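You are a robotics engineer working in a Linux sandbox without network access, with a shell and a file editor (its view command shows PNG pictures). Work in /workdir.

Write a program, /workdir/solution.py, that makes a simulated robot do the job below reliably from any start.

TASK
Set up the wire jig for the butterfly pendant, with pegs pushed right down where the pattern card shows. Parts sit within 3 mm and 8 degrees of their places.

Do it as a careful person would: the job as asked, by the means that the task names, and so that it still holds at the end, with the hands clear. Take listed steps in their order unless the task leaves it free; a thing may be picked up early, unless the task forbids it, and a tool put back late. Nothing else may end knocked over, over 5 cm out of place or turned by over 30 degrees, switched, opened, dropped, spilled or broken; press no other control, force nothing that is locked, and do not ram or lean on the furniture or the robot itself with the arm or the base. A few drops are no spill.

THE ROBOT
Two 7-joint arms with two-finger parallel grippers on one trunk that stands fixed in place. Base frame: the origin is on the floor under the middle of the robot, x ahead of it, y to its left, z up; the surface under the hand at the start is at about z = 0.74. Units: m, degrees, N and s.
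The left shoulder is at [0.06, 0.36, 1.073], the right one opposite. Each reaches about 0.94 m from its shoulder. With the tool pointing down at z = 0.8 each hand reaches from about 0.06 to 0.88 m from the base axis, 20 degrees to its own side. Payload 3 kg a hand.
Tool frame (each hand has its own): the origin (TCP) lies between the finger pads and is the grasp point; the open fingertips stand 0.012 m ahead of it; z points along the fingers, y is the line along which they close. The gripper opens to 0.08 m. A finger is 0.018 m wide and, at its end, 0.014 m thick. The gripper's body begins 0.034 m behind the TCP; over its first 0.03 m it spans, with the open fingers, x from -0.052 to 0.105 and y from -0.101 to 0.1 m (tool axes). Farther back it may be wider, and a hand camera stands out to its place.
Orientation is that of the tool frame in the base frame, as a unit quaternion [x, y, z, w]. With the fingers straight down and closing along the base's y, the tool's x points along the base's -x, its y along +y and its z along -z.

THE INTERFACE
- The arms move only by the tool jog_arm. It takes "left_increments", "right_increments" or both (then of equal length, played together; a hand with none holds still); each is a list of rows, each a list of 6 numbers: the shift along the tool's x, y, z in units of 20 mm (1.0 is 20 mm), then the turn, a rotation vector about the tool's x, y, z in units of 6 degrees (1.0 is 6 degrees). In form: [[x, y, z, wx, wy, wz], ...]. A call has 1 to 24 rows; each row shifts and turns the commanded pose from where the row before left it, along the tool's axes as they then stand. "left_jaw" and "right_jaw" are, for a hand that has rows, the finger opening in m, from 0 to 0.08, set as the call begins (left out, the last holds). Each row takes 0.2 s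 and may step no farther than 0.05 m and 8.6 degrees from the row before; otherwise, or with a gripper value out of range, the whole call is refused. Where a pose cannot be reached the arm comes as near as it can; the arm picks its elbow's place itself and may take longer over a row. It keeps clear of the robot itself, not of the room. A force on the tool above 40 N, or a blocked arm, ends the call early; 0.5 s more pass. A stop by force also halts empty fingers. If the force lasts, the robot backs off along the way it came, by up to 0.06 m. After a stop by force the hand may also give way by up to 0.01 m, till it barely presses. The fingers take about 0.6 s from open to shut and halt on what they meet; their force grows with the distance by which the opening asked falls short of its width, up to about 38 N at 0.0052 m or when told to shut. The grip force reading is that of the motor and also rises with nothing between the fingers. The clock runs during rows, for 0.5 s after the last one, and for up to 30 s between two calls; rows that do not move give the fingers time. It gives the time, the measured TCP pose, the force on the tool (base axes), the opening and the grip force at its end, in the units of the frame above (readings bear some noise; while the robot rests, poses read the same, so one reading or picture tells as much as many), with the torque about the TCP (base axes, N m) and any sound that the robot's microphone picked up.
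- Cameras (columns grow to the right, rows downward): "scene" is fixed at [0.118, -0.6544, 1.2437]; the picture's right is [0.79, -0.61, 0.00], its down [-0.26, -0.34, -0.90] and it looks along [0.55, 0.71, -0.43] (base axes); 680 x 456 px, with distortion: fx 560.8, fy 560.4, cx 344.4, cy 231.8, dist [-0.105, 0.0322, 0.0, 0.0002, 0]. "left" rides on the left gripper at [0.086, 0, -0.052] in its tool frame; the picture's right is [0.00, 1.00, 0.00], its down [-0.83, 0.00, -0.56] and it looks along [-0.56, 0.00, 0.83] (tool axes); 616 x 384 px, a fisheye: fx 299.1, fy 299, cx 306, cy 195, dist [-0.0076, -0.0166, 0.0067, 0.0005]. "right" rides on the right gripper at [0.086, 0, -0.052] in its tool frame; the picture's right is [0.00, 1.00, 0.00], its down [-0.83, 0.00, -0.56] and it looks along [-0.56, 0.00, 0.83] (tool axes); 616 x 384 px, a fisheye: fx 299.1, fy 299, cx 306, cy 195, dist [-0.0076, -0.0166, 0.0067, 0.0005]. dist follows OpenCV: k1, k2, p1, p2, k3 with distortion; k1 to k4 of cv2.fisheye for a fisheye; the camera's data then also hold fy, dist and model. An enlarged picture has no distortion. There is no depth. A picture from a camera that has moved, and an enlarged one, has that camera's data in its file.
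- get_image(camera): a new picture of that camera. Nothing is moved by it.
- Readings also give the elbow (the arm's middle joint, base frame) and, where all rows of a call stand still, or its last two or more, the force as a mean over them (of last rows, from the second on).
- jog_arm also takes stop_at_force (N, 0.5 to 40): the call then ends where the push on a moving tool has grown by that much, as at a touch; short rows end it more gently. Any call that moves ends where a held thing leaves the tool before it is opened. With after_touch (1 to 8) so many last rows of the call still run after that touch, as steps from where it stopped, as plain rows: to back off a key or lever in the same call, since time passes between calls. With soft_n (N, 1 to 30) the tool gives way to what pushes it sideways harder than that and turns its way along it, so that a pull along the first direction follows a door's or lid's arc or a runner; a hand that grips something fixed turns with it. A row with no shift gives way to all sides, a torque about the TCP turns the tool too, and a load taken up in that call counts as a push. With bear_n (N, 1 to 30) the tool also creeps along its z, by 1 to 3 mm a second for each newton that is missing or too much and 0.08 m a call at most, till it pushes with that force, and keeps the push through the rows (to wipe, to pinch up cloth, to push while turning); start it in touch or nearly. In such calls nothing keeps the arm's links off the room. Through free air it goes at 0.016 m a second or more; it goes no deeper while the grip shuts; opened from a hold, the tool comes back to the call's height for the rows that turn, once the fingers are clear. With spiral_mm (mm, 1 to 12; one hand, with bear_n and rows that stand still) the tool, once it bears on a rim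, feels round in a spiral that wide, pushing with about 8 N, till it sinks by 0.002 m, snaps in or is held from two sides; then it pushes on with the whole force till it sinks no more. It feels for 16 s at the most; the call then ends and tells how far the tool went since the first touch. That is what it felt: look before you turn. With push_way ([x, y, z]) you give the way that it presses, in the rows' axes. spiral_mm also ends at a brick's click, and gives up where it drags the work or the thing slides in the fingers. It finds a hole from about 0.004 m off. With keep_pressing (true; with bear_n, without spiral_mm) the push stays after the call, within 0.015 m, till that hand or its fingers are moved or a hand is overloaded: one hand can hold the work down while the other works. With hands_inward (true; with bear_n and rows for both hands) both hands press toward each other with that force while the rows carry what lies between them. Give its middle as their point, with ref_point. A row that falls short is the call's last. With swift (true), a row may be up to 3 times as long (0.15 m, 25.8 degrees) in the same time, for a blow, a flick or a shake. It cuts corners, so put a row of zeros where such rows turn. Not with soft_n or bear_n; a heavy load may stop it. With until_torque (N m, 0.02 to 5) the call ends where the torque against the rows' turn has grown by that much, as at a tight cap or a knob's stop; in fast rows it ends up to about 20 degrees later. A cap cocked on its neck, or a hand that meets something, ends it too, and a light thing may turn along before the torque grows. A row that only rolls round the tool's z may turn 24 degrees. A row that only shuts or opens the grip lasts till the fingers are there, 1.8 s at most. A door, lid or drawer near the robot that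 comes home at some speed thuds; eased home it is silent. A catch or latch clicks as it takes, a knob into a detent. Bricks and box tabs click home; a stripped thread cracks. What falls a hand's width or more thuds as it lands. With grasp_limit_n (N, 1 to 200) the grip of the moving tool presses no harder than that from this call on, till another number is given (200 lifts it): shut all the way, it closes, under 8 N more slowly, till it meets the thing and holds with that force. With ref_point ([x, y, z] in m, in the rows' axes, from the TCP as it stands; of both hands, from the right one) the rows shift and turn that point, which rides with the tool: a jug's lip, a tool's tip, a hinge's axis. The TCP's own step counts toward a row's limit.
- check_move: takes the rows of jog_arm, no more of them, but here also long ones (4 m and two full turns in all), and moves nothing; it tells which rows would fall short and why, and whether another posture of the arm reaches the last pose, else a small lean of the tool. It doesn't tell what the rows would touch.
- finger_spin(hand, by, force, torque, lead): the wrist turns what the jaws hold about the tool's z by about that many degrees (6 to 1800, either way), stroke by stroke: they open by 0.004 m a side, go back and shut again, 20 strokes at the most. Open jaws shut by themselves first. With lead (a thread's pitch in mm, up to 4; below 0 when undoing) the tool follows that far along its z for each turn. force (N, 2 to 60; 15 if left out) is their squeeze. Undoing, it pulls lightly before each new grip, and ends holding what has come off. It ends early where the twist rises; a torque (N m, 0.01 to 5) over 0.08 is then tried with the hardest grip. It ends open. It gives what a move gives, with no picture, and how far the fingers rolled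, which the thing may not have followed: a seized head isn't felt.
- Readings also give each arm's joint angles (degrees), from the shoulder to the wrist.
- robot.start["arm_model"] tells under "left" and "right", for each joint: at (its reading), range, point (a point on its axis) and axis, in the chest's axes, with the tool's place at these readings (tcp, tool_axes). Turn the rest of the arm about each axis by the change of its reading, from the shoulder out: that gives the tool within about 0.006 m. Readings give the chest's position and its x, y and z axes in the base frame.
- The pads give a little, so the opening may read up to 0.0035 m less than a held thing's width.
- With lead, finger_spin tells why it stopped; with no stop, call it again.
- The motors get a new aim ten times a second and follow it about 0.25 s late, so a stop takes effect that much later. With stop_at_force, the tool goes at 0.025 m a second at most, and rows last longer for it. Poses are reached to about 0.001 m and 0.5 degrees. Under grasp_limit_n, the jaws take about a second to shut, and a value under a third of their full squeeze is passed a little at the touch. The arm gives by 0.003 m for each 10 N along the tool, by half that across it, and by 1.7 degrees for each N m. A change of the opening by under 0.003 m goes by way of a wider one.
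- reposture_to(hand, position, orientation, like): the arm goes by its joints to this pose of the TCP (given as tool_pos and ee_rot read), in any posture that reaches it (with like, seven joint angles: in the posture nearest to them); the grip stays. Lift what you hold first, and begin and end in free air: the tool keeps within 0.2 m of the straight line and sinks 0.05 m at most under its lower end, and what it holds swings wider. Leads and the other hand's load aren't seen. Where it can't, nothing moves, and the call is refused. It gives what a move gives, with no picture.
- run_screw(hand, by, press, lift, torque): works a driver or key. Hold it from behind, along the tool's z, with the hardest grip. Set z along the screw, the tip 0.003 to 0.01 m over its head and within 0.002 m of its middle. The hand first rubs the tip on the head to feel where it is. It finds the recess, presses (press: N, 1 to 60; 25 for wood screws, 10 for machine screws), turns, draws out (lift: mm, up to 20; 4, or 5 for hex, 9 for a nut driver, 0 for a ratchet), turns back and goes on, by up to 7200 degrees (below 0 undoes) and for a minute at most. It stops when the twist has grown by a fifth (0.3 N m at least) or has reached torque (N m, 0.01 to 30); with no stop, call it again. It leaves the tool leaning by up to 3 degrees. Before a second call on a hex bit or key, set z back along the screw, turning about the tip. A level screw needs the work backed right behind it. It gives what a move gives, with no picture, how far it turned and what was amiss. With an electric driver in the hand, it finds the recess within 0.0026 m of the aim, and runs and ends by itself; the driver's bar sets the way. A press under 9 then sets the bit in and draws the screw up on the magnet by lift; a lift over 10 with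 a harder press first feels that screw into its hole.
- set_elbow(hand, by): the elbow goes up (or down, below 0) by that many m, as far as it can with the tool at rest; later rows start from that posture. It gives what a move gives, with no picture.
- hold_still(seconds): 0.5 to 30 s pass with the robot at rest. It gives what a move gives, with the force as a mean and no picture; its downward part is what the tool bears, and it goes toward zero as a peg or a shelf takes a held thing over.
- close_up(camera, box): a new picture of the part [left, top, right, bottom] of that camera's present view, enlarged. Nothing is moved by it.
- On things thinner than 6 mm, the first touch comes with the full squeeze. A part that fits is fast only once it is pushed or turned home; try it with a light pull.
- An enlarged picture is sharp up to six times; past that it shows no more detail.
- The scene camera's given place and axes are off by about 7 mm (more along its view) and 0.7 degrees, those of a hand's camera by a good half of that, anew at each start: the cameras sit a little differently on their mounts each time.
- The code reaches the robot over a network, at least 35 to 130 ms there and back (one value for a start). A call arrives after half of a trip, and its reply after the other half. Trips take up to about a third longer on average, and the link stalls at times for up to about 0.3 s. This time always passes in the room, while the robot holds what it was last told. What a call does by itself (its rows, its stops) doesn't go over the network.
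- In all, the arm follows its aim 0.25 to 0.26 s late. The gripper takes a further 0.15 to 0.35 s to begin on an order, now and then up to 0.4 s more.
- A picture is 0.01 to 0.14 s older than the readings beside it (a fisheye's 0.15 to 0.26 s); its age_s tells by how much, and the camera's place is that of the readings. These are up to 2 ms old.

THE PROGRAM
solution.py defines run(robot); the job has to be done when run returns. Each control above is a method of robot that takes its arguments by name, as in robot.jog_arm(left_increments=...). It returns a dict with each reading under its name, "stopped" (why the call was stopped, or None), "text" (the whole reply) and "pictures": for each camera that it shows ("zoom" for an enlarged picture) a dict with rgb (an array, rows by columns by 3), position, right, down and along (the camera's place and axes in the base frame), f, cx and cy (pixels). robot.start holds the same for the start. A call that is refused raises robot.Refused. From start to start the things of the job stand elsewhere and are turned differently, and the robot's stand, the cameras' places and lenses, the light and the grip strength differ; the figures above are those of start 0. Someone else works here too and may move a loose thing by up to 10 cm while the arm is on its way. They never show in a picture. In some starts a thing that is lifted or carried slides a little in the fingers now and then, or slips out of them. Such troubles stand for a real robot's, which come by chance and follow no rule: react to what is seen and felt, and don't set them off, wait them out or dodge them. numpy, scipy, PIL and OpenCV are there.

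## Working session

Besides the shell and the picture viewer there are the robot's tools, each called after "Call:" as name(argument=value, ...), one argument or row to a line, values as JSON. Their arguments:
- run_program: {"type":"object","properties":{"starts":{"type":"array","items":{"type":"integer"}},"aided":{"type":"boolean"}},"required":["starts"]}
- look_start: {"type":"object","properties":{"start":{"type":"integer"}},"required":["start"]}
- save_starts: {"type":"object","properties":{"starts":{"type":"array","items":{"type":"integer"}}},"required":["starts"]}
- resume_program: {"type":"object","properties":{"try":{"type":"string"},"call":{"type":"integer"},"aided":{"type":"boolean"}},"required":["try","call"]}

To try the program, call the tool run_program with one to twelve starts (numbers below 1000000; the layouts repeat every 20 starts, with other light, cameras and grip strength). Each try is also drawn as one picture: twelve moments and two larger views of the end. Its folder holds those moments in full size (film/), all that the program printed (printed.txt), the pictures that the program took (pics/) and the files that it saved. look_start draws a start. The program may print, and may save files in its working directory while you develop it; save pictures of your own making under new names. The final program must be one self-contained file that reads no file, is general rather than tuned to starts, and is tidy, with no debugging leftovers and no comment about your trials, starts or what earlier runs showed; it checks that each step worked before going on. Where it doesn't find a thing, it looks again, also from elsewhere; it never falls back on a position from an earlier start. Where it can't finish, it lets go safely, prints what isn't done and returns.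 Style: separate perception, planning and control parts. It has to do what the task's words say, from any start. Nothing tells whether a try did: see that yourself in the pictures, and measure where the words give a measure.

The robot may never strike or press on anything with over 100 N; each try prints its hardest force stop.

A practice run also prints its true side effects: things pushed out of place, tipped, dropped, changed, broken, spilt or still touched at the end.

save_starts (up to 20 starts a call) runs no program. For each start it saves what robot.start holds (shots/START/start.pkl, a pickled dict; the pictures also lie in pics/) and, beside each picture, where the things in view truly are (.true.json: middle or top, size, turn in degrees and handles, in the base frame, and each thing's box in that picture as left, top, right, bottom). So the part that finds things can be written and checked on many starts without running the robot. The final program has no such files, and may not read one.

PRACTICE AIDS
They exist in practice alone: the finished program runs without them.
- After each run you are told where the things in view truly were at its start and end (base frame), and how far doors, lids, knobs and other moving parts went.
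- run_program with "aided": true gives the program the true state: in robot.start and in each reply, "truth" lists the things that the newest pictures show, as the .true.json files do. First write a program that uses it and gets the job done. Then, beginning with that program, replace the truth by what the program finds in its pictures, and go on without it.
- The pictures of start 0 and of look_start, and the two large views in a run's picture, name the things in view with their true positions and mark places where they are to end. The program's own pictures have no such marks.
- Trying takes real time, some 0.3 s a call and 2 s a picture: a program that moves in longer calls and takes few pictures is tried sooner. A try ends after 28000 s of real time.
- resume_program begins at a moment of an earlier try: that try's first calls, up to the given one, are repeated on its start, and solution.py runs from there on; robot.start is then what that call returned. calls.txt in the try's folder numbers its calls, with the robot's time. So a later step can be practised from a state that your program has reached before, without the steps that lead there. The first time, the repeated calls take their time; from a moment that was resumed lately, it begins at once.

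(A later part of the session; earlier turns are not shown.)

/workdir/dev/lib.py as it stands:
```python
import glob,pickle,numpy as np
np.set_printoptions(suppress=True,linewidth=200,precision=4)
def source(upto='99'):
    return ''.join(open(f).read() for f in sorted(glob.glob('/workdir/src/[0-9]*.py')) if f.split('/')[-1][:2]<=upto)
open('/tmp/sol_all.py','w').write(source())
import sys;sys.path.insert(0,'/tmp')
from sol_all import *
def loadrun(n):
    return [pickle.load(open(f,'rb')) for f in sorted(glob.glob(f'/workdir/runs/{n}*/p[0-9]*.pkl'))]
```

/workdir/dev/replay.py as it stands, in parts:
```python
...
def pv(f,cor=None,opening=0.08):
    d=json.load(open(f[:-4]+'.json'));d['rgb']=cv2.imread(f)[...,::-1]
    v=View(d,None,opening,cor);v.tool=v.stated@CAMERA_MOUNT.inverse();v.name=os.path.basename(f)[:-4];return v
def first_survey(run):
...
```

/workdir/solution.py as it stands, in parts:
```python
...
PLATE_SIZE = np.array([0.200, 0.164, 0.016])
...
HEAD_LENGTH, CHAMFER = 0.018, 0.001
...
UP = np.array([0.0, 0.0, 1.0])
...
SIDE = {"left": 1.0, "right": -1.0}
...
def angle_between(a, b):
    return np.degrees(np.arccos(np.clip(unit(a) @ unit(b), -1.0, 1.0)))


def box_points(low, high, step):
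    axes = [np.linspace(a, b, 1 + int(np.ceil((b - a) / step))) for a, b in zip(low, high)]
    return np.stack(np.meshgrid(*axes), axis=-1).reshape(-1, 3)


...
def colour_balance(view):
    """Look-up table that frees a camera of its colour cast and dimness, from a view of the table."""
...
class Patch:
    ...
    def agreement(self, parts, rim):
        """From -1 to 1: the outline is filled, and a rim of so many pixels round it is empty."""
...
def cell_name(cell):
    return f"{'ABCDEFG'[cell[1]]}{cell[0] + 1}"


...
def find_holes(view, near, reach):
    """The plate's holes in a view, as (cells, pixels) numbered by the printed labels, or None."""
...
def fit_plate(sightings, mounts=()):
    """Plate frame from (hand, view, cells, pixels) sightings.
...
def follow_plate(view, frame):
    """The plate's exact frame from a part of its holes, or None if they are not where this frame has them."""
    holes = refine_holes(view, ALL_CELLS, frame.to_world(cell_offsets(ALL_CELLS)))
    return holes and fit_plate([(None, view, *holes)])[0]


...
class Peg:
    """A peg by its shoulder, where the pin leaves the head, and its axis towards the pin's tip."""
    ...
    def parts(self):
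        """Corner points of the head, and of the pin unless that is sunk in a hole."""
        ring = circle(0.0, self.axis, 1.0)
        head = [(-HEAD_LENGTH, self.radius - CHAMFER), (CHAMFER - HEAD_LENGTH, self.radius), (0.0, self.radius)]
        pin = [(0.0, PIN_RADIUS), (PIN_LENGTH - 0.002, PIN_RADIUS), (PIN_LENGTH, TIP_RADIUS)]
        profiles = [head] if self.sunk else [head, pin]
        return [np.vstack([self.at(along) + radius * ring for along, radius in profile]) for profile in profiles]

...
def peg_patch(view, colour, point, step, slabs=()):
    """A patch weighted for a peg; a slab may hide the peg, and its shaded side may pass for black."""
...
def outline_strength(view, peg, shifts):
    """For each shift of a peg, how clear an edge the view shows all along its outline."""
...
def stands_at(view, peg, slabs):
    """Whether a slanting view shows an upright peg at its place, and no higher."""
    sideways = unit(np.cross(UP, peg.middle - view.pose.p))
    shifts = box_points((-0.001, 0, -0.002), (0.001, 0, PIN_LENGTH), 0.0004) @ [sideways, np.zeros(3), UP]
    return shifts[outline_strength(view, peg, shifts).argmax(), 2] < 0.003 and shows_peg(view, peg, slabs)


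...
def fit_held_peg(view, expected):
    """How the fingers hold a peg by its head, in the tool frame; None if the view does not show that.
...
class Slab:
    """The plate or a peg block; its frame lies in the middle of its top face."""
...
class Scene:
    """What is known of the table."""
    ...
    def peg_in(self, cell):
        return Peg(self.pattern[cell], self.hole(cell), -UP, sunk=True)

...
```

```bash
cd /workdir && sed -n '215,285p;540,760p' solution.py; cat dev/rec.py; cat dev/replay.py; cat dev/t_seat.py
```

```text
    return np.mean(change / (change + 0.05), axis=-1)


class Patch:
    """The surroundings of a point in a view, redrawn square-on for matching outlines."""

    def __init__(self, view, point, half_size, step):
        along = unit(point - view.pose.p)
        right = unit(np.cross(view.pose.R[:, 1], along))
        self.camera = Pose(view.pose.p, np.column_stack([right, np.cross(along, right), along]))
        self.rgb, self.points = view.rectified(Pose(point, self.camera.R * [1, -1, -1]), (half_size, half_size), step)
        self.focal = np.linalg.norm(point - view.pose.p) / step
        self.middle = half_size / step
        self.seen = view.sees(self.points)
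        self.weight = None

    def weigh(self, likeness):
        """Pixels count for or against an outline by their likeness to the thing sought."""
        self.weight = ((2 * likeness - 1) * self.seen).astype(np.float32)
        return self

    def project(self, points):
        local = self.camera.to_local(points)
        return local[..., :2] / np.maximum(local[..., 2:], 0.01) * self.focal + self.middle

    def on_level(self, pixel, height):
        ray = self.camera.R @ np.append(np.subtract(pixel, self.middle), self.focal)
        return self.camera.p + ray * (height - self.camera.p[2]) / ray[2]

    def cover(self, parts):
        """Mask of the pixels covered by convex parts, each given by its corner points."""
        mask = np.zeros(self.seen.shape, np.uint8)
        for pixels in map(self.project, parts):
            pixels -= 0.4 * np.sign(pixels - pixels.mean(axis=0))
            cv2.fillConvexPoly(mask, cv2.convexHull(np.round(pixels * 16).astype(np.int32)), 1, cv2.LINE_8, 4)
        return mask

    def score(self, parts):
        mask = self.cover(parts)
        return cv2.mean(self.weight, mask)[0] * cv2.countNonZero(mask)

    def best_shift(self, parts, reach):
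        """The best score, and the shift in pixels that gives it, as the outline slides about."""
        outline = self.cover(parts)[reach:-reach, reach:-reach].astype(np.float32)
        _, score, _, place = cv2.minMaxLoc(cv2.matchTemplate(self.weight, outline, cv2.TM_CCORR))
        return score, np.subtract(place, reach)

    def agreement(self, parts, rim):
        """From -1 to 1: the outline is filled, and a rim of so many pixels round it is empty."""
        mask = self.cover(parts)
        grown = [cv2.dilate(mask, np.ones((2 * size + 1,) * 2, np.uint8)) for size in (rim // 2, rim // 2 + rim)]
        inside = self.weight[cv2.erode(mask, np.ones((rim - 1,) * 2, np.uint8)) > 0]
        around = self.weight[grown[1] > grown[0]]
        if np.count_nonzero(inside) < 0.35 * inside.size + 1:
            return 0.0
        return (inside.sum() - 2 * np.maximum(around, 0).sum()) / np.count_nonzero(inside)


def best_near(score, start, steps):
    """Parameters near a start that give the highest score."""
    start, steps = np.asarray(start, float), np.asarray(steps, float)
    simplex = np.vstack([np.zeros(len(start)), np.eye(len(start))])
    for scale in (1.0, -0.4):
        found = minimize(lambda x: -score(start + x * steps), simplex[0], method="Nelder-Mead",
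                         options={"initial_simplex": scale * simplex, "xatol": 0.03, "fatol": np.inf, "maxfev": 250})
        start = start + found.x * steps
    return start


# ----------------------------------------------------------------------------
# Perception: the plate, and the hand cameras' calibration on its holes
# ----------------------------------------------------------------------------
# Perception: pegs
# ----------------------------------------------------------------------------

def circle(centre, axis, radius, count=20):
    first = unit(np.cross(axis, np.eye(3)[np.argmin(np.abs(axis))]))
    angles = np.arange(count)[:, None] * 2 * np.pi / count
    return centre + radius * (np.cos(angles) * first + np.sin(angles) * np.cross(axis, first))


@dataclass(eq=False)
class Peg:
    """A peg by its shoulder, where the pin leaves the head, and its axis towards the pin's tip."""
    colour: str
    shoulder: np.ndarray
    axis: np.ndarray
    sunk: bool = False

    @property
    def radius(self):
        return HEAD_RADIUS[self.colour]

    @property
    def middle(self):
        return self.at(-HEAD_LENGTH / 2)

    @property
    def upright(self):
        return self.axis[2] < -0.9

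    @property
    def lying(self):
        return abs(self.axis[2]) <= 0.9

    def at(self, distance):
        return self.shoulder + distance * self.axis

    def carried_by(self, motion):
        return Peg(self.colour, motion.to_world(self.shoulder), motion.R @ self.axis)

    def parts(self):
        """Corner points of the head, and of the pin unless that is sunk in a hole."""
        ring = circle(0.0, self.axis, 1.0)
        head = [(-HEAD_LENGTH, self.radius - CHAMFER), (CHAMFER - HEAD_LENGTH, self.radius), (0.0, self.radius)]
        pin = [(0.0, PIN_RADIUS), (PIN_LENGTH - 0.002, PIN_RADIUS), (PIN_LENGTH, TIP_RADIUS)]
        profiles = [head] if self.sunk else [head, pin]
        return [np.vstack([self.at(along) + radius * ring for along, radius in profile]) for profile in profiles]

    def surface(self):
        head = [circle(self.at(along), self.axis, self.radius) for along in np.linspace(-HEAD_LENGTH, 0, 10)]
        pin = [circle(self.at(along), self.axis, PIN_RADIUS, 8) for along in np.linspace(0, PIN_LENGTH - 0.002, 8)]
        return np.vstack([*head, *pin, circle(self.at(PIN_LENGTH), self.axis, TIP_RADIUS, 8)])


def paint_likeness(rgb, colour, ground=None):
    """From 0 to 1, how much each pixel looks like a peg of this colour."""
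    red, green, blue = cv2.split(rgb.astype(np.float32) / 255)
    value = np.maximum(np.maximum(red, green), blue)
    scale = value + 0.03
    glare = ramp(value, 0.88, 0.96)
    if colour == "gold":
        bleached = ramp(green, 0.9, 0.96) * ramp(green - blue, 0.08, 0.2)
        yellow = np.maximum(ramp((green - blue) / scale, 0.28, 0.40), bleached)
        return yellow * ramp((red - green) / scale, -0.14, -0.05)
    if colour == "red":
        return ramp((red - np.maximum(green, blue)) / scale + 0.16 * glare, 0.36, 0.60)
    if colour == "green":
        return ramp((green - np.maximum(red, blue)) / scale, 0.10, 0.30)
    if colour == "blue":
        deep = ramp((blue - green) / scale, 0.14, 0.34) * ramp((green - red) / scale, -0.02, 0.14)
        return np.maximum(deep, ramp(blue, 0.88, 0.96) * ramp(blue - red, 0.14, 0.26))
    saturation = (value - np.minimum(np.minimum(red, green), blue)) / scale
    shade = value * (1 + 3 * np.clip(tints(rgb)[0], -0.03, 0.12))
    limit = np.clip(0.62 * (np.percentile(shade, 35) if ground is None else ground), 0.15, 0.34)
    return ramp(shade + 0.6 * np.maximum(saturation - 0.22, 0), 1.25 * limit, 0.75 * limit)


def peg_patch(view, colour, point, step, slabs=()):
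    """A patch weighted for a peg; a slab may hide the peg, and its shaded side may pass for black."""
    patch = Patch(view, point, 0.036, step)
    patch.weigh(paint_likeness(patch.rgb, colour))
    for slab in slabs:
        top = patch.cover([slab.corners()[:4]]) > 0
        if not slab.covers(point, -0.008):
            patch.weight[top] = np.maximum(patch.weight[top], -0.1)
        if colour == "black":
            sides = (patch.cover([slab.corners()]) > 0) & ~top
            patch.weight[sides] = np.minimum(patch.weight[sides], 0.0)
    return patch


def resting_peg(colour, stance, place):
    """A peg at rest with its head's middle over place[:2]; lying, it points towards place[2] degrees."""
    manner, floor = stance
    if manner == "lying":
        height, axis = HEAD_RADIUS[colour], np.array([np.cos(np.radians(place[2])), np.sin(np.radians(place[2])), 0.0])
    else:
        height, axis = HEAD_LENGTH / 2 + PIN_LENGTH * (manner == "on its pin"), UP if manner == "on its head" else -UP
    middle = np.array([place[0], place[1], floor + height])
    return Peg(colour, middle + axis * HEAD_LENGTH / 2, axis, manner == "seated")


def stances_near(point, slabs):
    """The (manner, floor height) pairs in which a peg could rest near a point."""
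    tops = [slab.top for slab in slabs if slab.covers(point, 0.012)]
    loose = itertools.product(("on its pin", "on its head", "lying"), tops + [TABLE_Z])
    return [("seated", top) for top in tops] + list(loose)


def can_rest(peg, stance, slabs):
    if stance[1] == TABLE_Z:
        return not any(slab.covers(peg.middle, 0.002) for slab in slabs)
    return any(slab.top == stance[1] and slab.covers(peg.middle, -0.012 * (stance[0] == "seated")) for slab in slabs)


@dataclass
class Sighting:
    """What one view says about one peg: for each stance, the best placing and its merit."""
    colour: str
    pegs: dict
    merits: dict
    agreement: float
    distance: float
    weight: float


def sight_peg(view, colour, point, slabs):
    """Try a peg's outline in each stance on the blob at a point; None if none fits."""
    patch = peg_patch(view, colour, point, 0.0005, slabs)

    def placed(stance, shift, yaw):
        height = resting_peg(colour, stance, (0, 0, 0)).middle[2]
        return resting_peg(colour, stance, (*patch.on_level(patch.middle + shift, height)[:2], yaw))

    pegs, scores = {}, {}
    for stance in stances_near(point, slabs):
        for yaw in range(0, 360, 12) if stance[0] == "lying" else [0]:
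            score, shift = patch.best_shift(placed(stance, np.zeros(2), yaw).parts(), 14)
            if score > scores.get(stance, 0) and can_rest(placed(stance, shift, yaw), stance, slabs):
                pegs[stance], scores[stance] = placed(stance, shift, yaw), score
    if not pegs:
        return None
    best = max(scores, key=scores.get)
    agreement = patch.agreement(pegs[best].parts(), 4)
    merits = {stance: score / scores[best] for stance, score in scores.items()}
    distance = np.linalg.norm(point - view.pose.p)
    weight = agreement * (view.focal[0] / distance) ** 2
    return Sighting(colour, pegs, merits, agreement, distance, weight) if agreement > 0.45 else None


def refine_peg(view, peg, stance, slabs):
    """The exact place of a peg whose stance is known."""
    patch = peg_patch(view, peg.colour, peg.middle, 0.00025, slabs)
    count = 3 if peg.lying else 2
    place = best_near(lambda x: patch.score(resting_peg(peg.colour, stance, x).parts()),
                      [*peg.middle[:2], heading(peg.axis)][:count], [0.001, 0.001, 6][:count])
    return resting_peg(peg.colour, stance, place)


def outline_strength(view, peg, shifts):
    """For each shift of a peg, how clear an edge the view shows all along its outline."""
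    patch = Patch(view, peg.middle, 0.036, 0.00025)
    outline = cv2.findContours(patch.cover(peg.parts()), cv2.RETR_EXTERNAL, cv2.CHAIN_APPROX_NONE)[0][0][::3, 0]
    segments = np.stack([outline, np.roll(outline, 3, axis=0)], axis=1)
    moves = patch.project(peg.middle + shifts) - patch.middle
    return edge_strength(slopes_of(patch.rgb, 1.8), segments + moves[:, None, None])


def shows_peg(view, peg, slabs):
    """Whether a peg is at its place, by its colour or, under glare, by its outline."""
    return (peg_patch(view, peg.colour, peg.middle, 0.0005, slabs).agreement(peg.parts(), 4) > 0.4
            or outline_strength(view, peg, box_points((-0.0015, -0.0015, 0), (0.0015, 0.0015, 0), 0.0004)).max() > 0.42)


def stands_at(view, peg, slabs):
    """Whether a slanting view shows an upright peg at its place, and no higher."""
    sideways = unit(np.cross(UP, peg.middle - view.pose.p))
    shifts = box_points((-0.001, 0, -0.002), (0.001, 0, PIN_LENGTH), 0.0004) @ [sideways, np.zeros(3), UP]
    return shifts[outline_strength(view, peg, shifts).argmax(), 2] < 0.003 and shows_peg(view, peg, slabs)


def facing_edges(radius):
    """Short segments along a peg's edges as seen from +x, with its axis along z and its head's middle at zero."""
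    def arc(radius, across, along):
        return np.column_stack([radius * np.sqrt(1 - (across / radius) ** 2), across, np.full_like(across, along)])

    curves = [arc(TIP_RADIUS, np.linspace(-0.001, 0.001, 7), PIN_LENGTH)]
    for side in (1, -1):
        curves += [arc(side * (radius - CHAMFER), np.linspace(-1, 1, 11) * (radius - 0.003), -HEAD_LENGTH),
                   arc(radius, side * np.linspace(0.003, radius - 0.001, 7), -CHAMFER / 2),
                   np.linspace([0, side * PIN_RADIUS, 0.0075], [0, side * PIN_RADIUS, 0.01], 4)]
    return np.vstack([np.stack([curve[:-1], curve[1:]], axis=1) for curve in curves]) + HEAD_LENGTH / 2 * UP


def fit_held_peg(view, expected):
    """How the fingers hold a peg by its head, in the tool frame; None if the view does not show that.

    The pads leave it free to shift along the tool's x and z and to tilt about its y.
    """
    edges, eye = facing_edges(expected.radius), view.tool.to_local(view.pose.p)
    sight = unit((expected.middle - eye) * [1, 0, 1])
    ways = np.array([np.cross([0, 1, 0], sight), [0, 1, 0], sight])
    middle, tilt = expected.middle * [1, 0, 1], np.degrees(np.arctan2(expected.axis[0], expected.axis[2]))

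    def merit(slopes, shifts, turn):
        points = edges @ rot("y", tilt + turn).T + middle + (shifts @ ways)[:, None, None]
        departure = np.abs(shifts) @ [5, 5, 12] + 0.001 * abs(turn)
        return edge_strength(slopes, view.project(view.tool.to_world(points))) - departure

    pixels_per_metre = view.focal[0] / np.linalg.norm(middle - eye)
    coarse, fine = (slopes_of(view.rgb, blur * pixels_per_metre) for blur in (0.0003, 0.00015))
    shifts = np.array(list(itertools.product(range(-20, 21), range(-1, 2), range(-3, 4)))) * [0.0004, 0.0005, 0.002]
    turns = np.arange(-30, 31, 2.5)
    merits = np.array([merit(coarse, shifts, turn) for turn in turns])
    best_turn, best_shift = np.unravel_index(merits.argmax(), merits.shape)
    x = [*shifts[best_shift], turns[best_turn]]
    for level in (coarse, fine):
        x = best_near(lambda x: merit(level, x[None, :3], x[3])[0], x, [0.0002, 0.0002, 0.001, 1.5])
    axis = rot("y", tilt + x[3]) @ UP
    peg = Peg(expected.colour, middle + x[:3] @ ways + axis * HEAD_LENGTH / 2, axis)
    return peg if merit(fine, x[None, :3], x[3])[0] > 0.3 else None

# ---- development recorder ----
import pickle as _pk, traceback as _tb
np.set_printoptions(suppress=True,linewidth=200,precision=4)
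_LOG=open('log.txt','w')
def log(*a): print(*a,file=_LOG,flush=True)
class Recorder:
    def __init__(s,robot):
        s._r=robot;s.start=robot.start;s.Refused=robot.Refused;s.n=0;s.c=0;s.state={k:v for k,v in robot.start.items() if k.startswith(('left_','right_','time'))};s.tag='';s.truth=robot.start.get('truth');s.job=None
    def __getattr__(s,name):
        f=getattr(s._r,name)
        def call(**kw):
            rep=f(**kw);s.c+=1
            s.state.update({k:v for k,v in rep.items() if k.startswith(('left_','right_','time'))})
            st='/'.join(fr.name for fr in _tb.extract_stack()[:-1] if fr.name in _NAMES)
            if rep.get('stopped') or 'stop_at_force' in kw or 'bear_n' in kw or 'grip' in st:
                h='left' if 'left_increments' in kw else 'right'
                log(f'    c{s.c} {st} {h} {rep[h+"_tool_pos"]} F{rep[h+"_ft_force"]} w{rep[h+"_grip_width"]} {str(rep.get("stopped") or "")[:150]}')
            if rep.get('pictures') and 'camera' in kw:
                s.truth=rep.get('truth');sc=s.job.scene;held=s.job.arms[kw['camera']].held
                pic=dict(list(rep['pictures'].values())[0]);c=s.job.arms[kw['camera']].correction
                pic.update(lut=s.job.arms[kw['camera']].balance,heights=sc.heights.astype(np.float16),cam=kw['camera'],box=kw.get('box'),tag=st,state=dict(s.state),truth=s.truth,cor=c and (c.p,c.R),call=s.c,
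                           slabs=[(b.frame.p,b.frame.R,b.size) for b in sc.slabs if b],card=sc.card and (sc.card.p,sc.card.R),seated={c:sc.pattern[c] for c in sc.seated},held=held and (held.colour,held.shoulder,held.axis),
                           tracks=[(t.colour,t.peg.shoulder,t.peg.axis,t.stance,t.confidence) for t in sc.tracks],cur=_CUR and (_CUR[0].colour,_CUR[0].peg.shoulder,_CUR[0].peg.axis,_CUR[0].stance))
                _pk.dump(pic,open(f'p{s.n:03d}.pkl','wb'))
                if 'survey' not in st: log(f'  p{s.n} c{s.c} t{s.state["time"]} {st} {kw["camera"]}')
                s.n+=1
            return rep
        return call
_NAMES={'survey','locate_plate','read_card','check_plate','search','handle','shove','pick','hand_over','seat','push_home','put_down','clear_hands','approach','grip','lift','let_go','park'}
_CUR=[]
def _wrap(owner,name,after):
    f=owner[name] if isinstance(owner,dict) else getattr(owner,name)
    def g(*a,**k):
        r=f(*a,**k);after(r,*a);return r
    if isinstance(owner,dict): owner[name]=g
    else: setattr(owner,name,g)
def _pg(p): return p and f'{p.colour} {p.shoulder.round(4)} {p.axis.round(2)}'
def _np(t,sc):
    _CUR[:]=[t] if t else []
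    log('NEXT',t and (_pg(t.peg),t.stance[0],round(float(t.confidence),1),round(float(t.sightings[-1].agreement),2)))
_wrap(globals(),'next_peg',_np)
_wrap(Planner,'plan',lambda p,s:log('  PLAN',_pg(s.peg),p and f'{p.picker}>{p.placer} {p.cell and cell_name(p.cell)} lean{p.lean} yaw{s.reaches[p.picker].split(p.grasp.pose)[1]:.0f} at {p.grasp.pose.p.round(4)} w{p.grasp.width:.4f} d{(s.obstacles.distances(p.grasp.pose,p.grasp.opening)*1e3).round(1)}'))
_wrap(globals(),'refine_peg',lambda r,v,p,*a:log('  REFINE',((r.middle-p.middle)*1e3).round(1),round(angle_between(r.axis,p.axis))))
_wrap(globals(),'fit_held_peg',lambda r,v,p,*a:log('  HELD',_pg(p),'->',_pg(r)))
_wrap(globals(),'follow_plate',lambda r,v,f:log('  PLATE',r and ((r.p-f.p)*1e3).round(1)))
_wrap(Job,'survey',lambda r,j:log('SURVEY',j.scene.plate.frame.p,len(j.scene.blocks),[(t.colour[:3],*t.peg.middle[:2].round(2).tolist(),t.stance[0][-4:],round(float(t.confidence),1)) for t in j.scene.tracks if t.colour!='green']))
_wrap(Setback,'__init__',lambda r,s,m:log('SETBACK',m))
_wrap(globals(),'plan_shove',lambda s,r,sc,t:log('  SHOVE',_pg(t.peg),s and f'dir{heading(s.stroke):.0f} len{np.linalg.norm(s.stroke)*1e3:.0f} yaw{r.split(s.pose)[1]:.0f} z{s.pose.R[:,2].round(2)} op{s.opening:.3f} at {s.pose.p.round(4)} d{(Obstacles(sc,t).distances(s.pose,s.opening)*1e3).round(1)}'))
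def run(robot):
    r=Recorder(robot);r.job=Job(r);r.job.run()
from show import *
import json,os
def pics(run):
    return [f for f in sorted(glob.glob(f'/workdir/runs/{run}/pics/*.png'),key=lambda f:int(os.path.basename(f).split('_')[0])) if not os.path.basename(f).startswith('000')]
def pv(f,cor=None,opening=0.08):
    d=json.load(open(f[:-4]+'.json'));d['rgb']=cv2.imread(f)[...,::-1]
    v=View(d,None,opening,cor);v.tool=v.stated@CAMERA_MOUNT.inverse();v.name=os.path.basename(f)[:-4];return v
def first_survey(run):
    F=pics(run);V=[pv(f) for f in F[:22]]
    bal={h:colour_balance(pv(f'/workdir/runs/{run}/pics/000_{h}.png')) for h in SIDE}
    nz=0
    while 'zoom' in V[8+nz].name: nz+=1
    for k,v in enumerate(V): v.rgb=cv2.LUT(v.rgb,bal['left' if k<4 or 8<=k<8+nz/2 else 'right'])
    views=[('left' if k<4 else 'right',V[k]) for k in range(8)]
    S=plate_sightings(views);frame=fit_plate(S)[0]
    k=8;hand='left';last=int(V[8].name[:3])
    zs=[]
    while 'zoom' in V[k].name: zs.append(V[k]);k+=1
    for j,v in enumerate(zs):
        h=find_holes(v,frame.p,0.14)
        if h:S.append(('left' if j<len(zs)/2 else 'right',v,*h))
    frame,cor,err=fit_plate(S,['left','right'])
    for h,v in views+[('right',V[k]),('right',V[k+1])]: v.pose=v.stated@cor[h]
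    sc=Scene();sc.plate=Slab(frame,PLATE_SIZE);sc.card=find_card(V[k+1]);sc.pattern=read_pattern(V[k+1],sc.card)
    vs=[v for _,v in views];sc.blocks=find_blocks(vs)
    sc.heights=clutter_heights(vs+[V[k]],sc.card,sc.slabs)
    for v in vs: sc.observe(v)
    return sc,vs,V[k],cor,err
if __name__=='__main__':
    sc,vs,cv_,cor,err=first_survey(sys.argv[1])
    print(np.round(err,2),len(sc.blocks),[b.frame.p for b in sc.blocks])
    for t in sc.tracks: print(t.colour,t.peg.middle.round(3),t.stance,round(t.confidence,1))
    h=np.clip(sc.heights*1500+60*(sc.heights>0),0,255)[::-1,::-1]
    montage([v.rgb for v in vs]+[h],3,560,'v1.png')
from show import *
R=[];N=[];S=box_points((-0.0015,-0.0015,0),(0.0015,0.0015,0),0.0004);RS=[];RN=[]
for n,p in recs(sys.argv[1]):
    if p['tag']=='handle/seat' and not p['held']:
        v=rv(p);sl=rslabs(p);H=sl[0].frame.to_world(cell_offsets(ALL_CELLS));pg=Peg(p['cur'][0],H[np.argmin(np.linalg.norm((H-v.tool.p)[:,:2],axis=1))],-UP,True)
        sh=box_points((-0.001,0,-0.002),(0.001,0,PIN_LENGTH),0.0004)@[unit(np.cross(UP,pg.middle-v.pose.p)),np.zeros(3),UP];rise=sh[outline_strength(v,pg,sh).argmax(),2];RS.append(rise*1e3)
        ag=peg_patch(v,pg.colour,pg.middle,0.0005,sl).agreement(pg.parts(),4);o=outline_strength(v,pg,S).max();R.append((o,ag,crop(v.rgb,v,pg.middle,.03),f'{n} {o:.2f} {ag:.2f}'))
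    if p['tag'].endswith('check_plate'):
        v=rv(p);sl=rslabs(p)
        for c in map(tuple,ALL_CELLS.tolist()):
            col=p['seated'].get(c)
            if not col and any(max(abs(c[0]-d[0]),abs(c[1]-d[1]))<2 for d in p['seated']): continue
            pg=Peg(col or ['black','gold'][sum(c)%2],sl[0].frame.to_world(cell_offsets(c)),-UP,True);ag=peg_patch(v,pg.colour,pg.middle,0.0005,sl).agreement(pg.parts(),4);o=outline_strength(v,pg,S).max()
            (R if col else N).append((o,ag,crop(v.rgb,v,pg.middle,.03),f'{n} {cell_name(c)} {o:.2f} {ag:.2f}'))
print(len(R),len(N),np.unique(np.round(RS,1),return_counts=True))
for k in(0,1): print('pos',np.sort([r[k] for r in R])[:8].round(2),'neg',np.sort([r[k] for r in N])[-6:].round(2))
R.sort(key=lambda r:r[0]);montage([r[2] for r in R[:12]],6,230,'v2.png',[r[3] for r in R])
```

```bash
cd /workdir && sed -n '215,243p' runs/027_start3195/calls.txt; cat runs/027_start3195/pics/258_zoom.json; echo; cat runs/027_start3195/pics/438_zoom.json; echo;  cat runs/027_start3195/pics/248_zoom.json; echo; cat runs/027_start3195/pics/431_zoom.json; echo; ls runs; nproc
```

```text
215 375.5 s jog_arm
216 376.3 s jog_arm
217 378.0 s jog_arm
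218 390.1 s jog_arm
219 391.2 s jog_arm
220 393.2 s jog_arm
221 393.2 s close_up
222 397.3 s jog_arm
223 399.9 s reposture_to
224 405.3 s jog_arm
225 405.3 s close_up
226 411.2 s jog_arm
227 411.3 s close_up
228 412.9 s jog_arm
229 414.5 s jog_arm
230 415.2 s jog_arm
231 416.4 s jog_arm
232 418.3 s jog_arm
233 423.7 s jog_arm
234 428.1 s jog_arm
235 429.4 s jog_arm
236 430.8 s jog_arm
237 432.1 s jog_arm
238 433.3 s jog_arm
239 434.4 s jog_arm
240 439.2 s jog_arm
241 444.4 s jog_arm
242 444.4 s close_up
243 444.6 s close_up
{"position": [0.4734, 0.0851, 0.8192], "right": [0.2568, 0.9665, 0.002], "down": [0.3813, -0.1032, 0.9187], "along": [0.8881, -0.2351, -0.395], "f": 746.1, "cx": 307.8, "cy": 382.6, "age_s": 0.224}
{"position": [0.478, 0.0847, 0.8502], "right": [0.2603, 0.9655, 0.0055], "down": [0.6193, -0.1714, 0.7662], "along": [0.7408, -0.196, -0.6425], "f": 865.5, "cx": 311.1, "cy": 324.8, "age_s": 0.22}
{"position": [0.4785, 0.083, 0.8412], "right": [0.2513, 0.968, -0.0017], "down": [0.6341, -0.1632, 0.7559], "along": [0.7314, -0.1911, -0.6547], "f": 1068.8, "cx": 301.4, "cy": -17.8, "age_s": 0.217}
{"position": [0.4798, 0.0844, 0.8422], "right": [0.2661, 0.9639, 0.0025], "down": [0.6335, -0.1767, 0.7534], "along": [0.7266, -0.1989, -0.6576], "f": 1070.5, "cx": 299.2, "cy": -28.9, "age_s": 0.209}
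002_start1
003_start0
004_start11
005_start11
006_start11
007_start11
008_start0
008_start1
008_start2
008_start3
008_start4
008_start5
008_start6
008_start7
008_start8
008_start9
009_start10
009_start11
009_start12
009_start13
009_start14
009_start15
009_start16
009_start17
009_start18
009_start19
010_start11
011_start0
012_start0
013_start0
013_start1
013_start10
013_start3
013_start4
013_start5
014_start11
014_start15
014_start16
014_start17
014_start18
014_start19
014_start2
014_start6
014_start7
014_start8
014_start9
015_start112
015_start233
015_start354
015_start464
015_start585
015_start610
015_start736
015_start851
021_start1024
021_start1037
021_start1052
021_start1053
021_start1078
021_start1083
021_start1088
021_start112
021_start585
021_start851
022_start1002
022_start1015
022_start1020
022_start1024
022_start1041
022_start1047
022_start1058
022_start1059
022_start1063
022_start1066
022_start1069
022_start1076
023_start2004
023_start2025
023_start2048
023_start2070
023_start2091
023_start2112
023_start2133
023_start2154
023_start2176
023_start2197
024_start1011
024_start1017
025_start2004
025_start2025
026_start1004
026_start1009
026_start1010
026_start1012
026_start1016
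026_start1017
027_start3004
027_start3025
027_start3040
027_start3061
027_start3082
027_start3103
027_start3126
027_start3147
027_start3169
027_start3195
027_start3218
027_start3239
2
```

```bash
cd /workdir/dev && cat show.py | head -60; sed -n '1275,1305p;1385,1420p' ../solution.py; sed -n '200,216p' ../solution.py; cat > t_3195.py <<'E'
from replay import *
import pickle
run='027_start3195'
sc,vs,cv_,cor,err=first_survey(run)
pickle.dump(({h:(c.p,c.R) for h,c in cor.items()},sc.plate.frame.p,sc.plate.frame.R),open('c3195.pkl','wb'))
bal=colour_balance(pv(f'/workdir/runs/{run}/pics/000_right.png'))
def V(n,hand='right',op=0.08):
    v=pv(f'/workdir/runs/{run}/pics/{n:03d}_zoom.png',cor[hand],op);v.rgb=cv2.LUT(v.rgb,colour_balance(pv(f'/workdir/runs/{run}/pics/000_{hand}.png')));return v
cell=[c for c in sc.pattern if cell_name(c)=='A6'][0]
for hand in SIDE:
  print(hand)
  for n in (248,431):
    v=V(n,hand,0.008)
    ax=-UP@v.tool.R
    for z in (0.004,0.006,0.008):
        e=Peg('black',np.array([0,0,z])+ax*HEAD_LENGTH/2,ax)
        h=fit_held_peg(v,e)
        print(n,'expected',e.shoulder.round(4),e.axis.round(2),'fit',h and (h.shoulder.round(4),h.axis.round(2),round(angle_between(h.axis,e.axis),1)))
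  for n,m in ((258,247),(438,430),(380,None),(406,None),(442,None)):
    v=V(n,hand)
    if m: fr=follow_plate(V(m,hand,0.008),sc.plate.frame)
    else: fr=fit_plate([(None,v,*find_holes(v,sc.plate.frame.p,0.14))])[0]
    if fr is None: print(n,'no plate');continue
    s=Scene();s.plate=Slab(fr,PLATE_SIZE);s.pattern=sc.pattern;s.blocks=sc.blocks
    pg=s.peg_in(cell)
    print(n,'agree',round(peg_patch(v,'black',pg.middle,0.0005,s.slabs).agreement(pg.parts(),4),2),'outline',outline_strength(v,pg,box_points((-0.0015,-0.0015,0),(0.0015,0.0015,0),0.0004)).max().round(2),stands_at(v,pg,s.slabs))
E
python t_3195.py
```

```text
from lib import *
import sys
def montage(ims,cols,size,out,labels=None):
    o=[]
    for k,im in enumerate(ims):
        im=np.ascontiguousarray(im)
        if im.ndim==2: im=np.dstack([im]*3)
        im=np.clip(im,0,255).astype(np.uint8)
        s=size/im.shape[1];im=cv2.resize(im,None,fx=s,fy=s,interpolation=cv2.INTER_AREA if s<1 else cv2.INTER_CUBIC)
        if labels: cv2.putText(im,str(labels[k]),(3,12),0,0.4,(255,255,0),1)
        o.append(im)
    rows=[]
    for i in range(0,len(o),cols):
        r=o[i:i+cols];h=max(m.shape[0] for m in r);c=np.zeros((h,size*cols,3),np.uint8)
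        for j,m in enumerate(r):c[:m.shape[0],j*size:j*size+min(size,m.shape[1])]=m[:,:size]
        rows.append(c)
    cv2.imwrite(out,np.vstack(rows)[...,::-1])
def rn(s): return f'008_start{s}/' if s<10 else f'009_start{s}/'
def load(s): return [pickle.load(open(f,'rb')) for f in sorted(glob.glob(f'/workdir/runs/{rn(s)}p[0-9]*.pkl'))]
if __name__=='__main__':
    P=load(0)
    montage([p['rgb'] for p in P if p['tag'] in('survey','card')],3,616,'v1.png')
def cal(s): return {h:Pose(*k) for h,k in pickle.load(open('/workdir/dev/cal.pkl','rb'))[s].items()}
def views(s,tags):
    c=cal(s); out=[]
    for p in load(s):
        if (p['tag'] if isinstance(p['tag'],str) else p['tag'][0]) in tags:
            v=mkview(p,c[p['cam']]); v.rec=p; out.append(v)
    return out
def truth(s):
    out=[]
    for p in load(s):
        for t in p['truth']:
            if not any(t['name']==o['name'] and np.linalg.norm(np.subtract(t['centre'],o['centre']))<0.01 for o in out): out.append(t)
    return out
def mkview(p,c=None):
    st,h=p['state'],p['cam']
    return View(p,Pose(np.array(st[h+'_tool_pos']),Rotation.from_quat(st[h+'_ee_rot']).as_matrix()),st[h+'_grip_width'],c)
def rv(p):
    v=mkview(p,p['cor'] and Pose(*p['cor']));v.rec=p
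    if 'lut' in p: v.rgb=cv2.LUT(v.rgb,p['lut'])
    return v
def rslabs(p): return [Slab(Pose(a,b),c) for a,b,c in p['slabs']]
def draw(im,v,peg,col=(0,255,0)):
    for q in peg.parts(): cv2.polylines(im,[cv2.convexHull(v.project(q).round().astype(np.int32))],True,col,1)
def near(p,name,pt): return min([t for t in p['truth'] if name in t['name']],key=lambda t:np.linalg.norm(t['centre']-pt),default=None)
def recs(pat):
    for d in sorted(glob.glob(f'/workdir/runs/{pat}*')):
        for k,f in enumerate(sorted(glob.glob(d+'/p[0-9]*.pkl'))):
            p=pickle.load(open(f,'rb'))
            if 'lut' not in p: p['lut']=lut_of(int(d.split('start')[-1]),p['cam'])
            yield d.split('/')[-1].replace('_start','/')+':'+str(k),p
def crop(im,v,pt,half):
    c=v.project(pt);h=int(v.focal[0]*half/np.linalg.norm(pt-v.pose.p));return cv2.getRectSubPix(im,(2*h,2*h),tuple(map(float,c)))

import functools
@functools.cache
def lut_of(s,h):
    st=pickle.load(open(f'/workdir/shots/{s}/start.pkl','rb'))
    return colour_balance(View(st['pictures'][h],Pose(np.array(st[h+'_tool_pos']),Rotation.from_quat(st[h+'_ee_rot']).as_matrix()),0.08))


def pinch(point, turn, depth, aside=0.0):
    """Tool pose with a point so far behind the fingertips and so far off the pads' middle line."""
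    return Pose(point - turn @ [aside, 0.0, FINGERTIP - depth], turn)


def head_pinch(peg, turn):
    """Tool pose that holds a head from its top end and stays clear of the shoulder's plane."""
    sine, _, cosine = np.abs(peg.axis @ turn)
    half_hold = (HEAD_LENGTH - 0.004 - FINGER_HALF_WIDTH * sine) / 2
    return pinch(peg.at(half_hold - HEAD_LENGTH), turn, half_hold / cosine)


def head_grasps(peg, lean):
    for yaw in range(0, 360, 15):
        yield 0.0, Grasp(head_pinch(peg, tool_turn(yaw, lean)), 2 * peg.radius + 0.009, 2 * peg.radius)


def pin_grasps(peg):
    """Grasps that leave the head free for the other hand."""
    if peg.lying:
        for turn, roll, opening in itertools.product((0, 180), (0, -7, 7), (0.016, 0.011)):
            axes = tool_turn(heading(peg.axis) + turn, 0, roll)
            room = peg.radius - 0.0015 - (opening / 2 + FINGER_THICKNESS) * np.sin(np.radians(abs(roll)))
            pose = pinch(peg.at(FINGER_HALF_WIDTH + 0.002), axes, min(room, 0.006))
            yield abs(roll) / 6 + 0.5 * (opening < 0.016), Grasp(pose, opening, 2 * PIN_RADIUS)
    else:
        for yaw in range(0, 360, 15):
            yield 0.0, Grasp(pinch(peg.at(0.0085), tool_turn(yaw, 18), 0.0042), 0.014, 2 * PIN_RADIUS)

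    return shove if margin(shove) > 0 else None


def insertion_pose(held, hole, yaw):
    """Tool pose that seats a peg, given in the tool frame, upright in a hole."""
    turn = tool_turn(yaw, np.degrees(np.arctan2(held.axis[0], held.axis[2])))
    return Pose(hole - turn @ held.shoulder, turn)


def handover_poses(giver, held, lean):
    """Poses in which the giver offers a peg's head between the arms and the other hand holds it."""
    side = SIDE[giver]
    tilt = (180 - angle_between(UP, -held.axis) + lean) / 2
    turn = rot("x", -side * tilt) @ tool_turn(-90 * side * np.sign(held.axis[0]))
    offer = Pose([0.55, 0.0, 0.87 + 0.0025 * max(tilt - 55, 0)] - turn @ held.shoulder, turn)
    return offer, head_pinch(held.carried_by(offer), rot("x", side * tilt) @ tool_turn(90 * side))


def best_grasp(reach, obstacles, grasps, leeway):
    """(total cost, grasp) that is best among (cost, grasp) pairs."""
    options = [(cost + reach.strain(grasp.pose) + reach.awkwardness(grasp.pose), grasp) for cost, grasp in grasps]
    return cheapest(options, lambda grasp: obstacles.tightness(grasp.pose, grasp.opening, leeway))


def plan_insertion(reach, obstacles, held, hole, leeway):
    """(cost, grasp as it is when the held peg is seated)."""
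    if any(np.linalg.norm((np.vstack(peg.parts()) - hole)[:, :2], axis=1).min() < held.radius + 0.003
           for peg in obstacles.pegs):
        return np.inf, None
    width = 2 * held.radius
    grasps = [(0.0, Grasp(insertion_pose(held, hole, yaw), width + RELEASE_PLAY, width)) for yaw in range(0, 360, 15)]
    return best_grasp(reach, obstacles, grasps, leeway)


def plan_set_down(reach, obstacles, pose, held):
    """Tool pose at a free spot in which the held peg, or else the fingertips, just reach the table."""
    mean = (red + green + blue) / 3
    return (green - (red + blue) / 2) / mean, (red - blue) / mean


def slopes_of(rgb, blur):
    """How a picture changes from column to column and from row to row, at a scale of so many pixels."""
    smooth = cv2.GaussianBlur(np.sqrt(rgb / np.float32(255)), (0, 0), blur)
    return [blur * np.gradient(smooth, axis=axis) for axis in (1, 0)]


def edge_strength(slopes, segments):
    """From 0 to 1, how sharply a picture with these slopes changes across each set of pixel segments."""
    along = unit(segments[..., 1, :] - segments[..., 0, :])
    by_column, by_row = (sample(slope, segments.mean(axis=-2)) for slope in slopes)
    change = np.linalg.norm(by_column * along[..., 1:] - by_row * along[..., :1], axis=-1)
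    return np.mean(change / (change + 0.05), axis=-1)

left
248 expected [0.0023 0.     0.0127] [0.26 0.   0.97] fit (array([-0.0003,  0.0009,  0.0172]), array([0.47, 0.  , 0.88]), np.float64(13.4))
248 expected [0.0023 0.     0.0147] [0.26 0.   0.97] fit (array([-0.0003,  0.0009,  0.0173]), array([0.47, 0.  , 0.88]), np.float64(13.4))
248 expected [0.0023 0.     0.0167] [0.26 0.   0.97] fit (array([-0.0003,  0.0009,  0.0173]), array([0.47, 0.  , 0.88]), np.float64(13.4))
431 expected [ 0.0023 -0.      0.0127] [ 0.25 -0.    0.97] fit (array([ 0.0076, -0.001 ,  0.0173]), array([0.51, 0.  , 0.86]), np.float64(16.2))
431 expected [ 0.0023 -0.      0.0147] [ 0.25 -0.    0.97] fit (array([ 0.0071, -0.001 ,  0.0177]), array([0.51, 0.  , 0.86]), np.float64(15.9))
431 expected [ 0.0023 -0.      0.0167] [ 0.25 -0.    0.97] fit (array([ 0.0064, -0.0011,  0.0181]), array([0.5 , 0.  , 0.86]), np.float64(15.7))
258 no plate
438 no plate
380 agree 0.02 outline 0.4 False
406 agree 0.03 outline 0.43 True
442 agree 0.79 outline 0.72 True
right
248 expected [0.0023 0.     0.0127] [0.26 0.   0.97] fit (array([ 0.0046, -0.0001,  0.0178]), array([0.18, 0.  , 0.98]), np.float64(4.4))
248 expected [0.0023 0.     0.0147] [0.26 0.   0.97] fit (array([0.008 , 0.0002, 0.0193]), array([0.51, 0.  , 0.86]), np.float64(15.9))
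248 expected [0.0023 0.     0.0167] [0.26 0.   0.97] fit (array([0.0076, 0.0003, 0.0196]), array([0.51, 0.  , 0.86]), np.float64(15.9))
431 expected [ 0.0023 -0.      0.0127] [ 0.25 -0.    0.97] fit (array([ 0.0051, -0.    ,  0.0153]), array([0.13, 0.  , 0.99]), np.float64(6.9))
431 expected [ 0.0023 -0.      0.0147] [ 0.25 -0.    0.97] fit (array([0.0029, 0.0001, 0.0177]), array([0.22, 0.  , 0.97]), np.float64(1.6))
431 expected [ 0.0023 -0.      0.0167] [ 0.25 -0.    0.97] fit (array([0.0027, 0.0001, 0.0178]), array([0.22, 0.  , 0.97]), np.float64(1.7))
258 agree 0.16 outline 0.43 True
438 agree 0.4 outline 0.75 True
380 agree -0.0 outline 0.39 False
406 agree 0.02 outline 0.42 False
442 agree 0.76 outline 0.72 True
```

```bash
cd /workdir && cp solution.py dev/solution_v27.py && cp -r src dev/src_v27
cd dev && cat t_held.py; cat lib.py; (time python t_seat.py 02) 2>&1 | tail; cd ..; grep -h "SETBACK" runs/0[12]*/log.txt | sed 's/[0-9.\-]\+//g' | sort | uniq -c | sort -rn | head -30
```

```text
from show import *
import time
ims=[];L=[];E=[]
for d in sorted(glob.glob(f'/workdir/runs/{sys.argv[1]}*')):
  for k,p in enumerate(loadrun(d.split('/')[-1]+'/../'+d.split('/')[-1][:-1]+'['+d[-1]+']') if 0 else [pickle.load(open(f,'rb')) for f in sorted(glob.glob(d+'/p[0-9]*.pkl'))]):
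    if p['tag'].endswith('seat') and p['held'] and p['f']>800:
        v=rv(p);h=Peg(*p['held']);w=h.carried_by(v.tool);t=near(p,h.colour,w.shoulder);im=v.rgb.copy();t0=time.time();f=fit_held_peg(v,h);tl=v.tool.to_local(t['centre'])
        f=f or h;fw=f.carried_by(v.tool);draw(im,v,fw);e0=(h.at(-.003)-tl)*1e3;e=(f.at(-.003)-tl)*1e3;te=angle_between(fw.axis,-UP)-t['tilt'];E.append([*e0,*e,te,0])
        if len(sys.argv)>2 or np.abs(e).max()>1.5 or np.abs(e0).max()>2.5 or abs(te)>2.5 or t['tilt']>3 or 0<.4:
            print(d[-2:],k,h.colour,'exp',e0.round(1),'fit',e.round(1),'tilt',t['tilt'],round(te,1),'m%.2f t%.1f'%(0,time.time()-t0));ims.append(im);L.append(d[-2:]+' '+str(k))
print(len(E),np.median(E,0).round(2),np.std(E,0).round(2))
if ims: montage(ims[:15],5,300,'v1.png',L)
import glob,pickle,numpy as np
np.set_printoptions(suppress=True,linewidth=200,precision=4)
def source(upto='99'):
    return ''.join(open(f).read() for f in sorted(glob.glob('/workdir/src/[0-9]*.py')) if f.split('/')[-1][:2]<=upto)
open('/tmp/sol_all.py','w').write(source())
import sys;sys.path.insert(0,'/tmp')
from sol_all import *
def loadrun(n):
    return [pickle.load(open(f,'rb')) for f in sorted(glob.glob(f'/workdir/runs/{n}*/p[0-9]*.pkl'))]
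770 726 (array([-2. , -1.2, -0.8, -0.4,  0. ,  0.4,  0.8,  1.2,  1.6,  2. ]), array([  1,   2,  10,  49, 124,  82,  47,  11,   3,   1]))
pos [0.31 0.36 0.42 0.42 0.45 0.46 0.47 0.48] neg [0.28 0.29 0.3  0.31 0.32 0.32]
pos [0.1  0.11 0.18 0.22 0.23 0.28 0.29 0.31] neg [0. 0. 0. 0. 0. 0.]

real	1m9.364s
user	0m43.344s
sys	0m8.341s
      9 SETBACK a black peg is not where it was
      5 SETBACK the fingers meet something beside a black peg
      5 SETBACK a blue peg is not where it was
      4 SETBACK stopped in row  (right hand): the held thing left the tool; the commanded pose is now the measured one
      4 SETBACK stopped in row  (left hand): the held thing left the tool; the commanded pose is now the measured one
      4 SETBACK a gold peg is not where it was
      2 SETBACK the right hand falls short of [     ]
      2 SETBACK the fingers did not close properly on a black peg
      2 SETBACK a peg is not to be found or cannot be reached
      1 SETBACK the right hand did not get hold of the black peg
      1 SETBACK the red peg cannot be set as it is held
      1 SETBACK the plate is not where it was
      1 SETBACK the fingers did not close on a black peg
      1 SETBACK the blue peg does not go into F
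      1 SETBACK the black peg does not sit in D
      1 SETBACK the black peg does not sit in A
      1 SETBACK a red peg is not where it was
```

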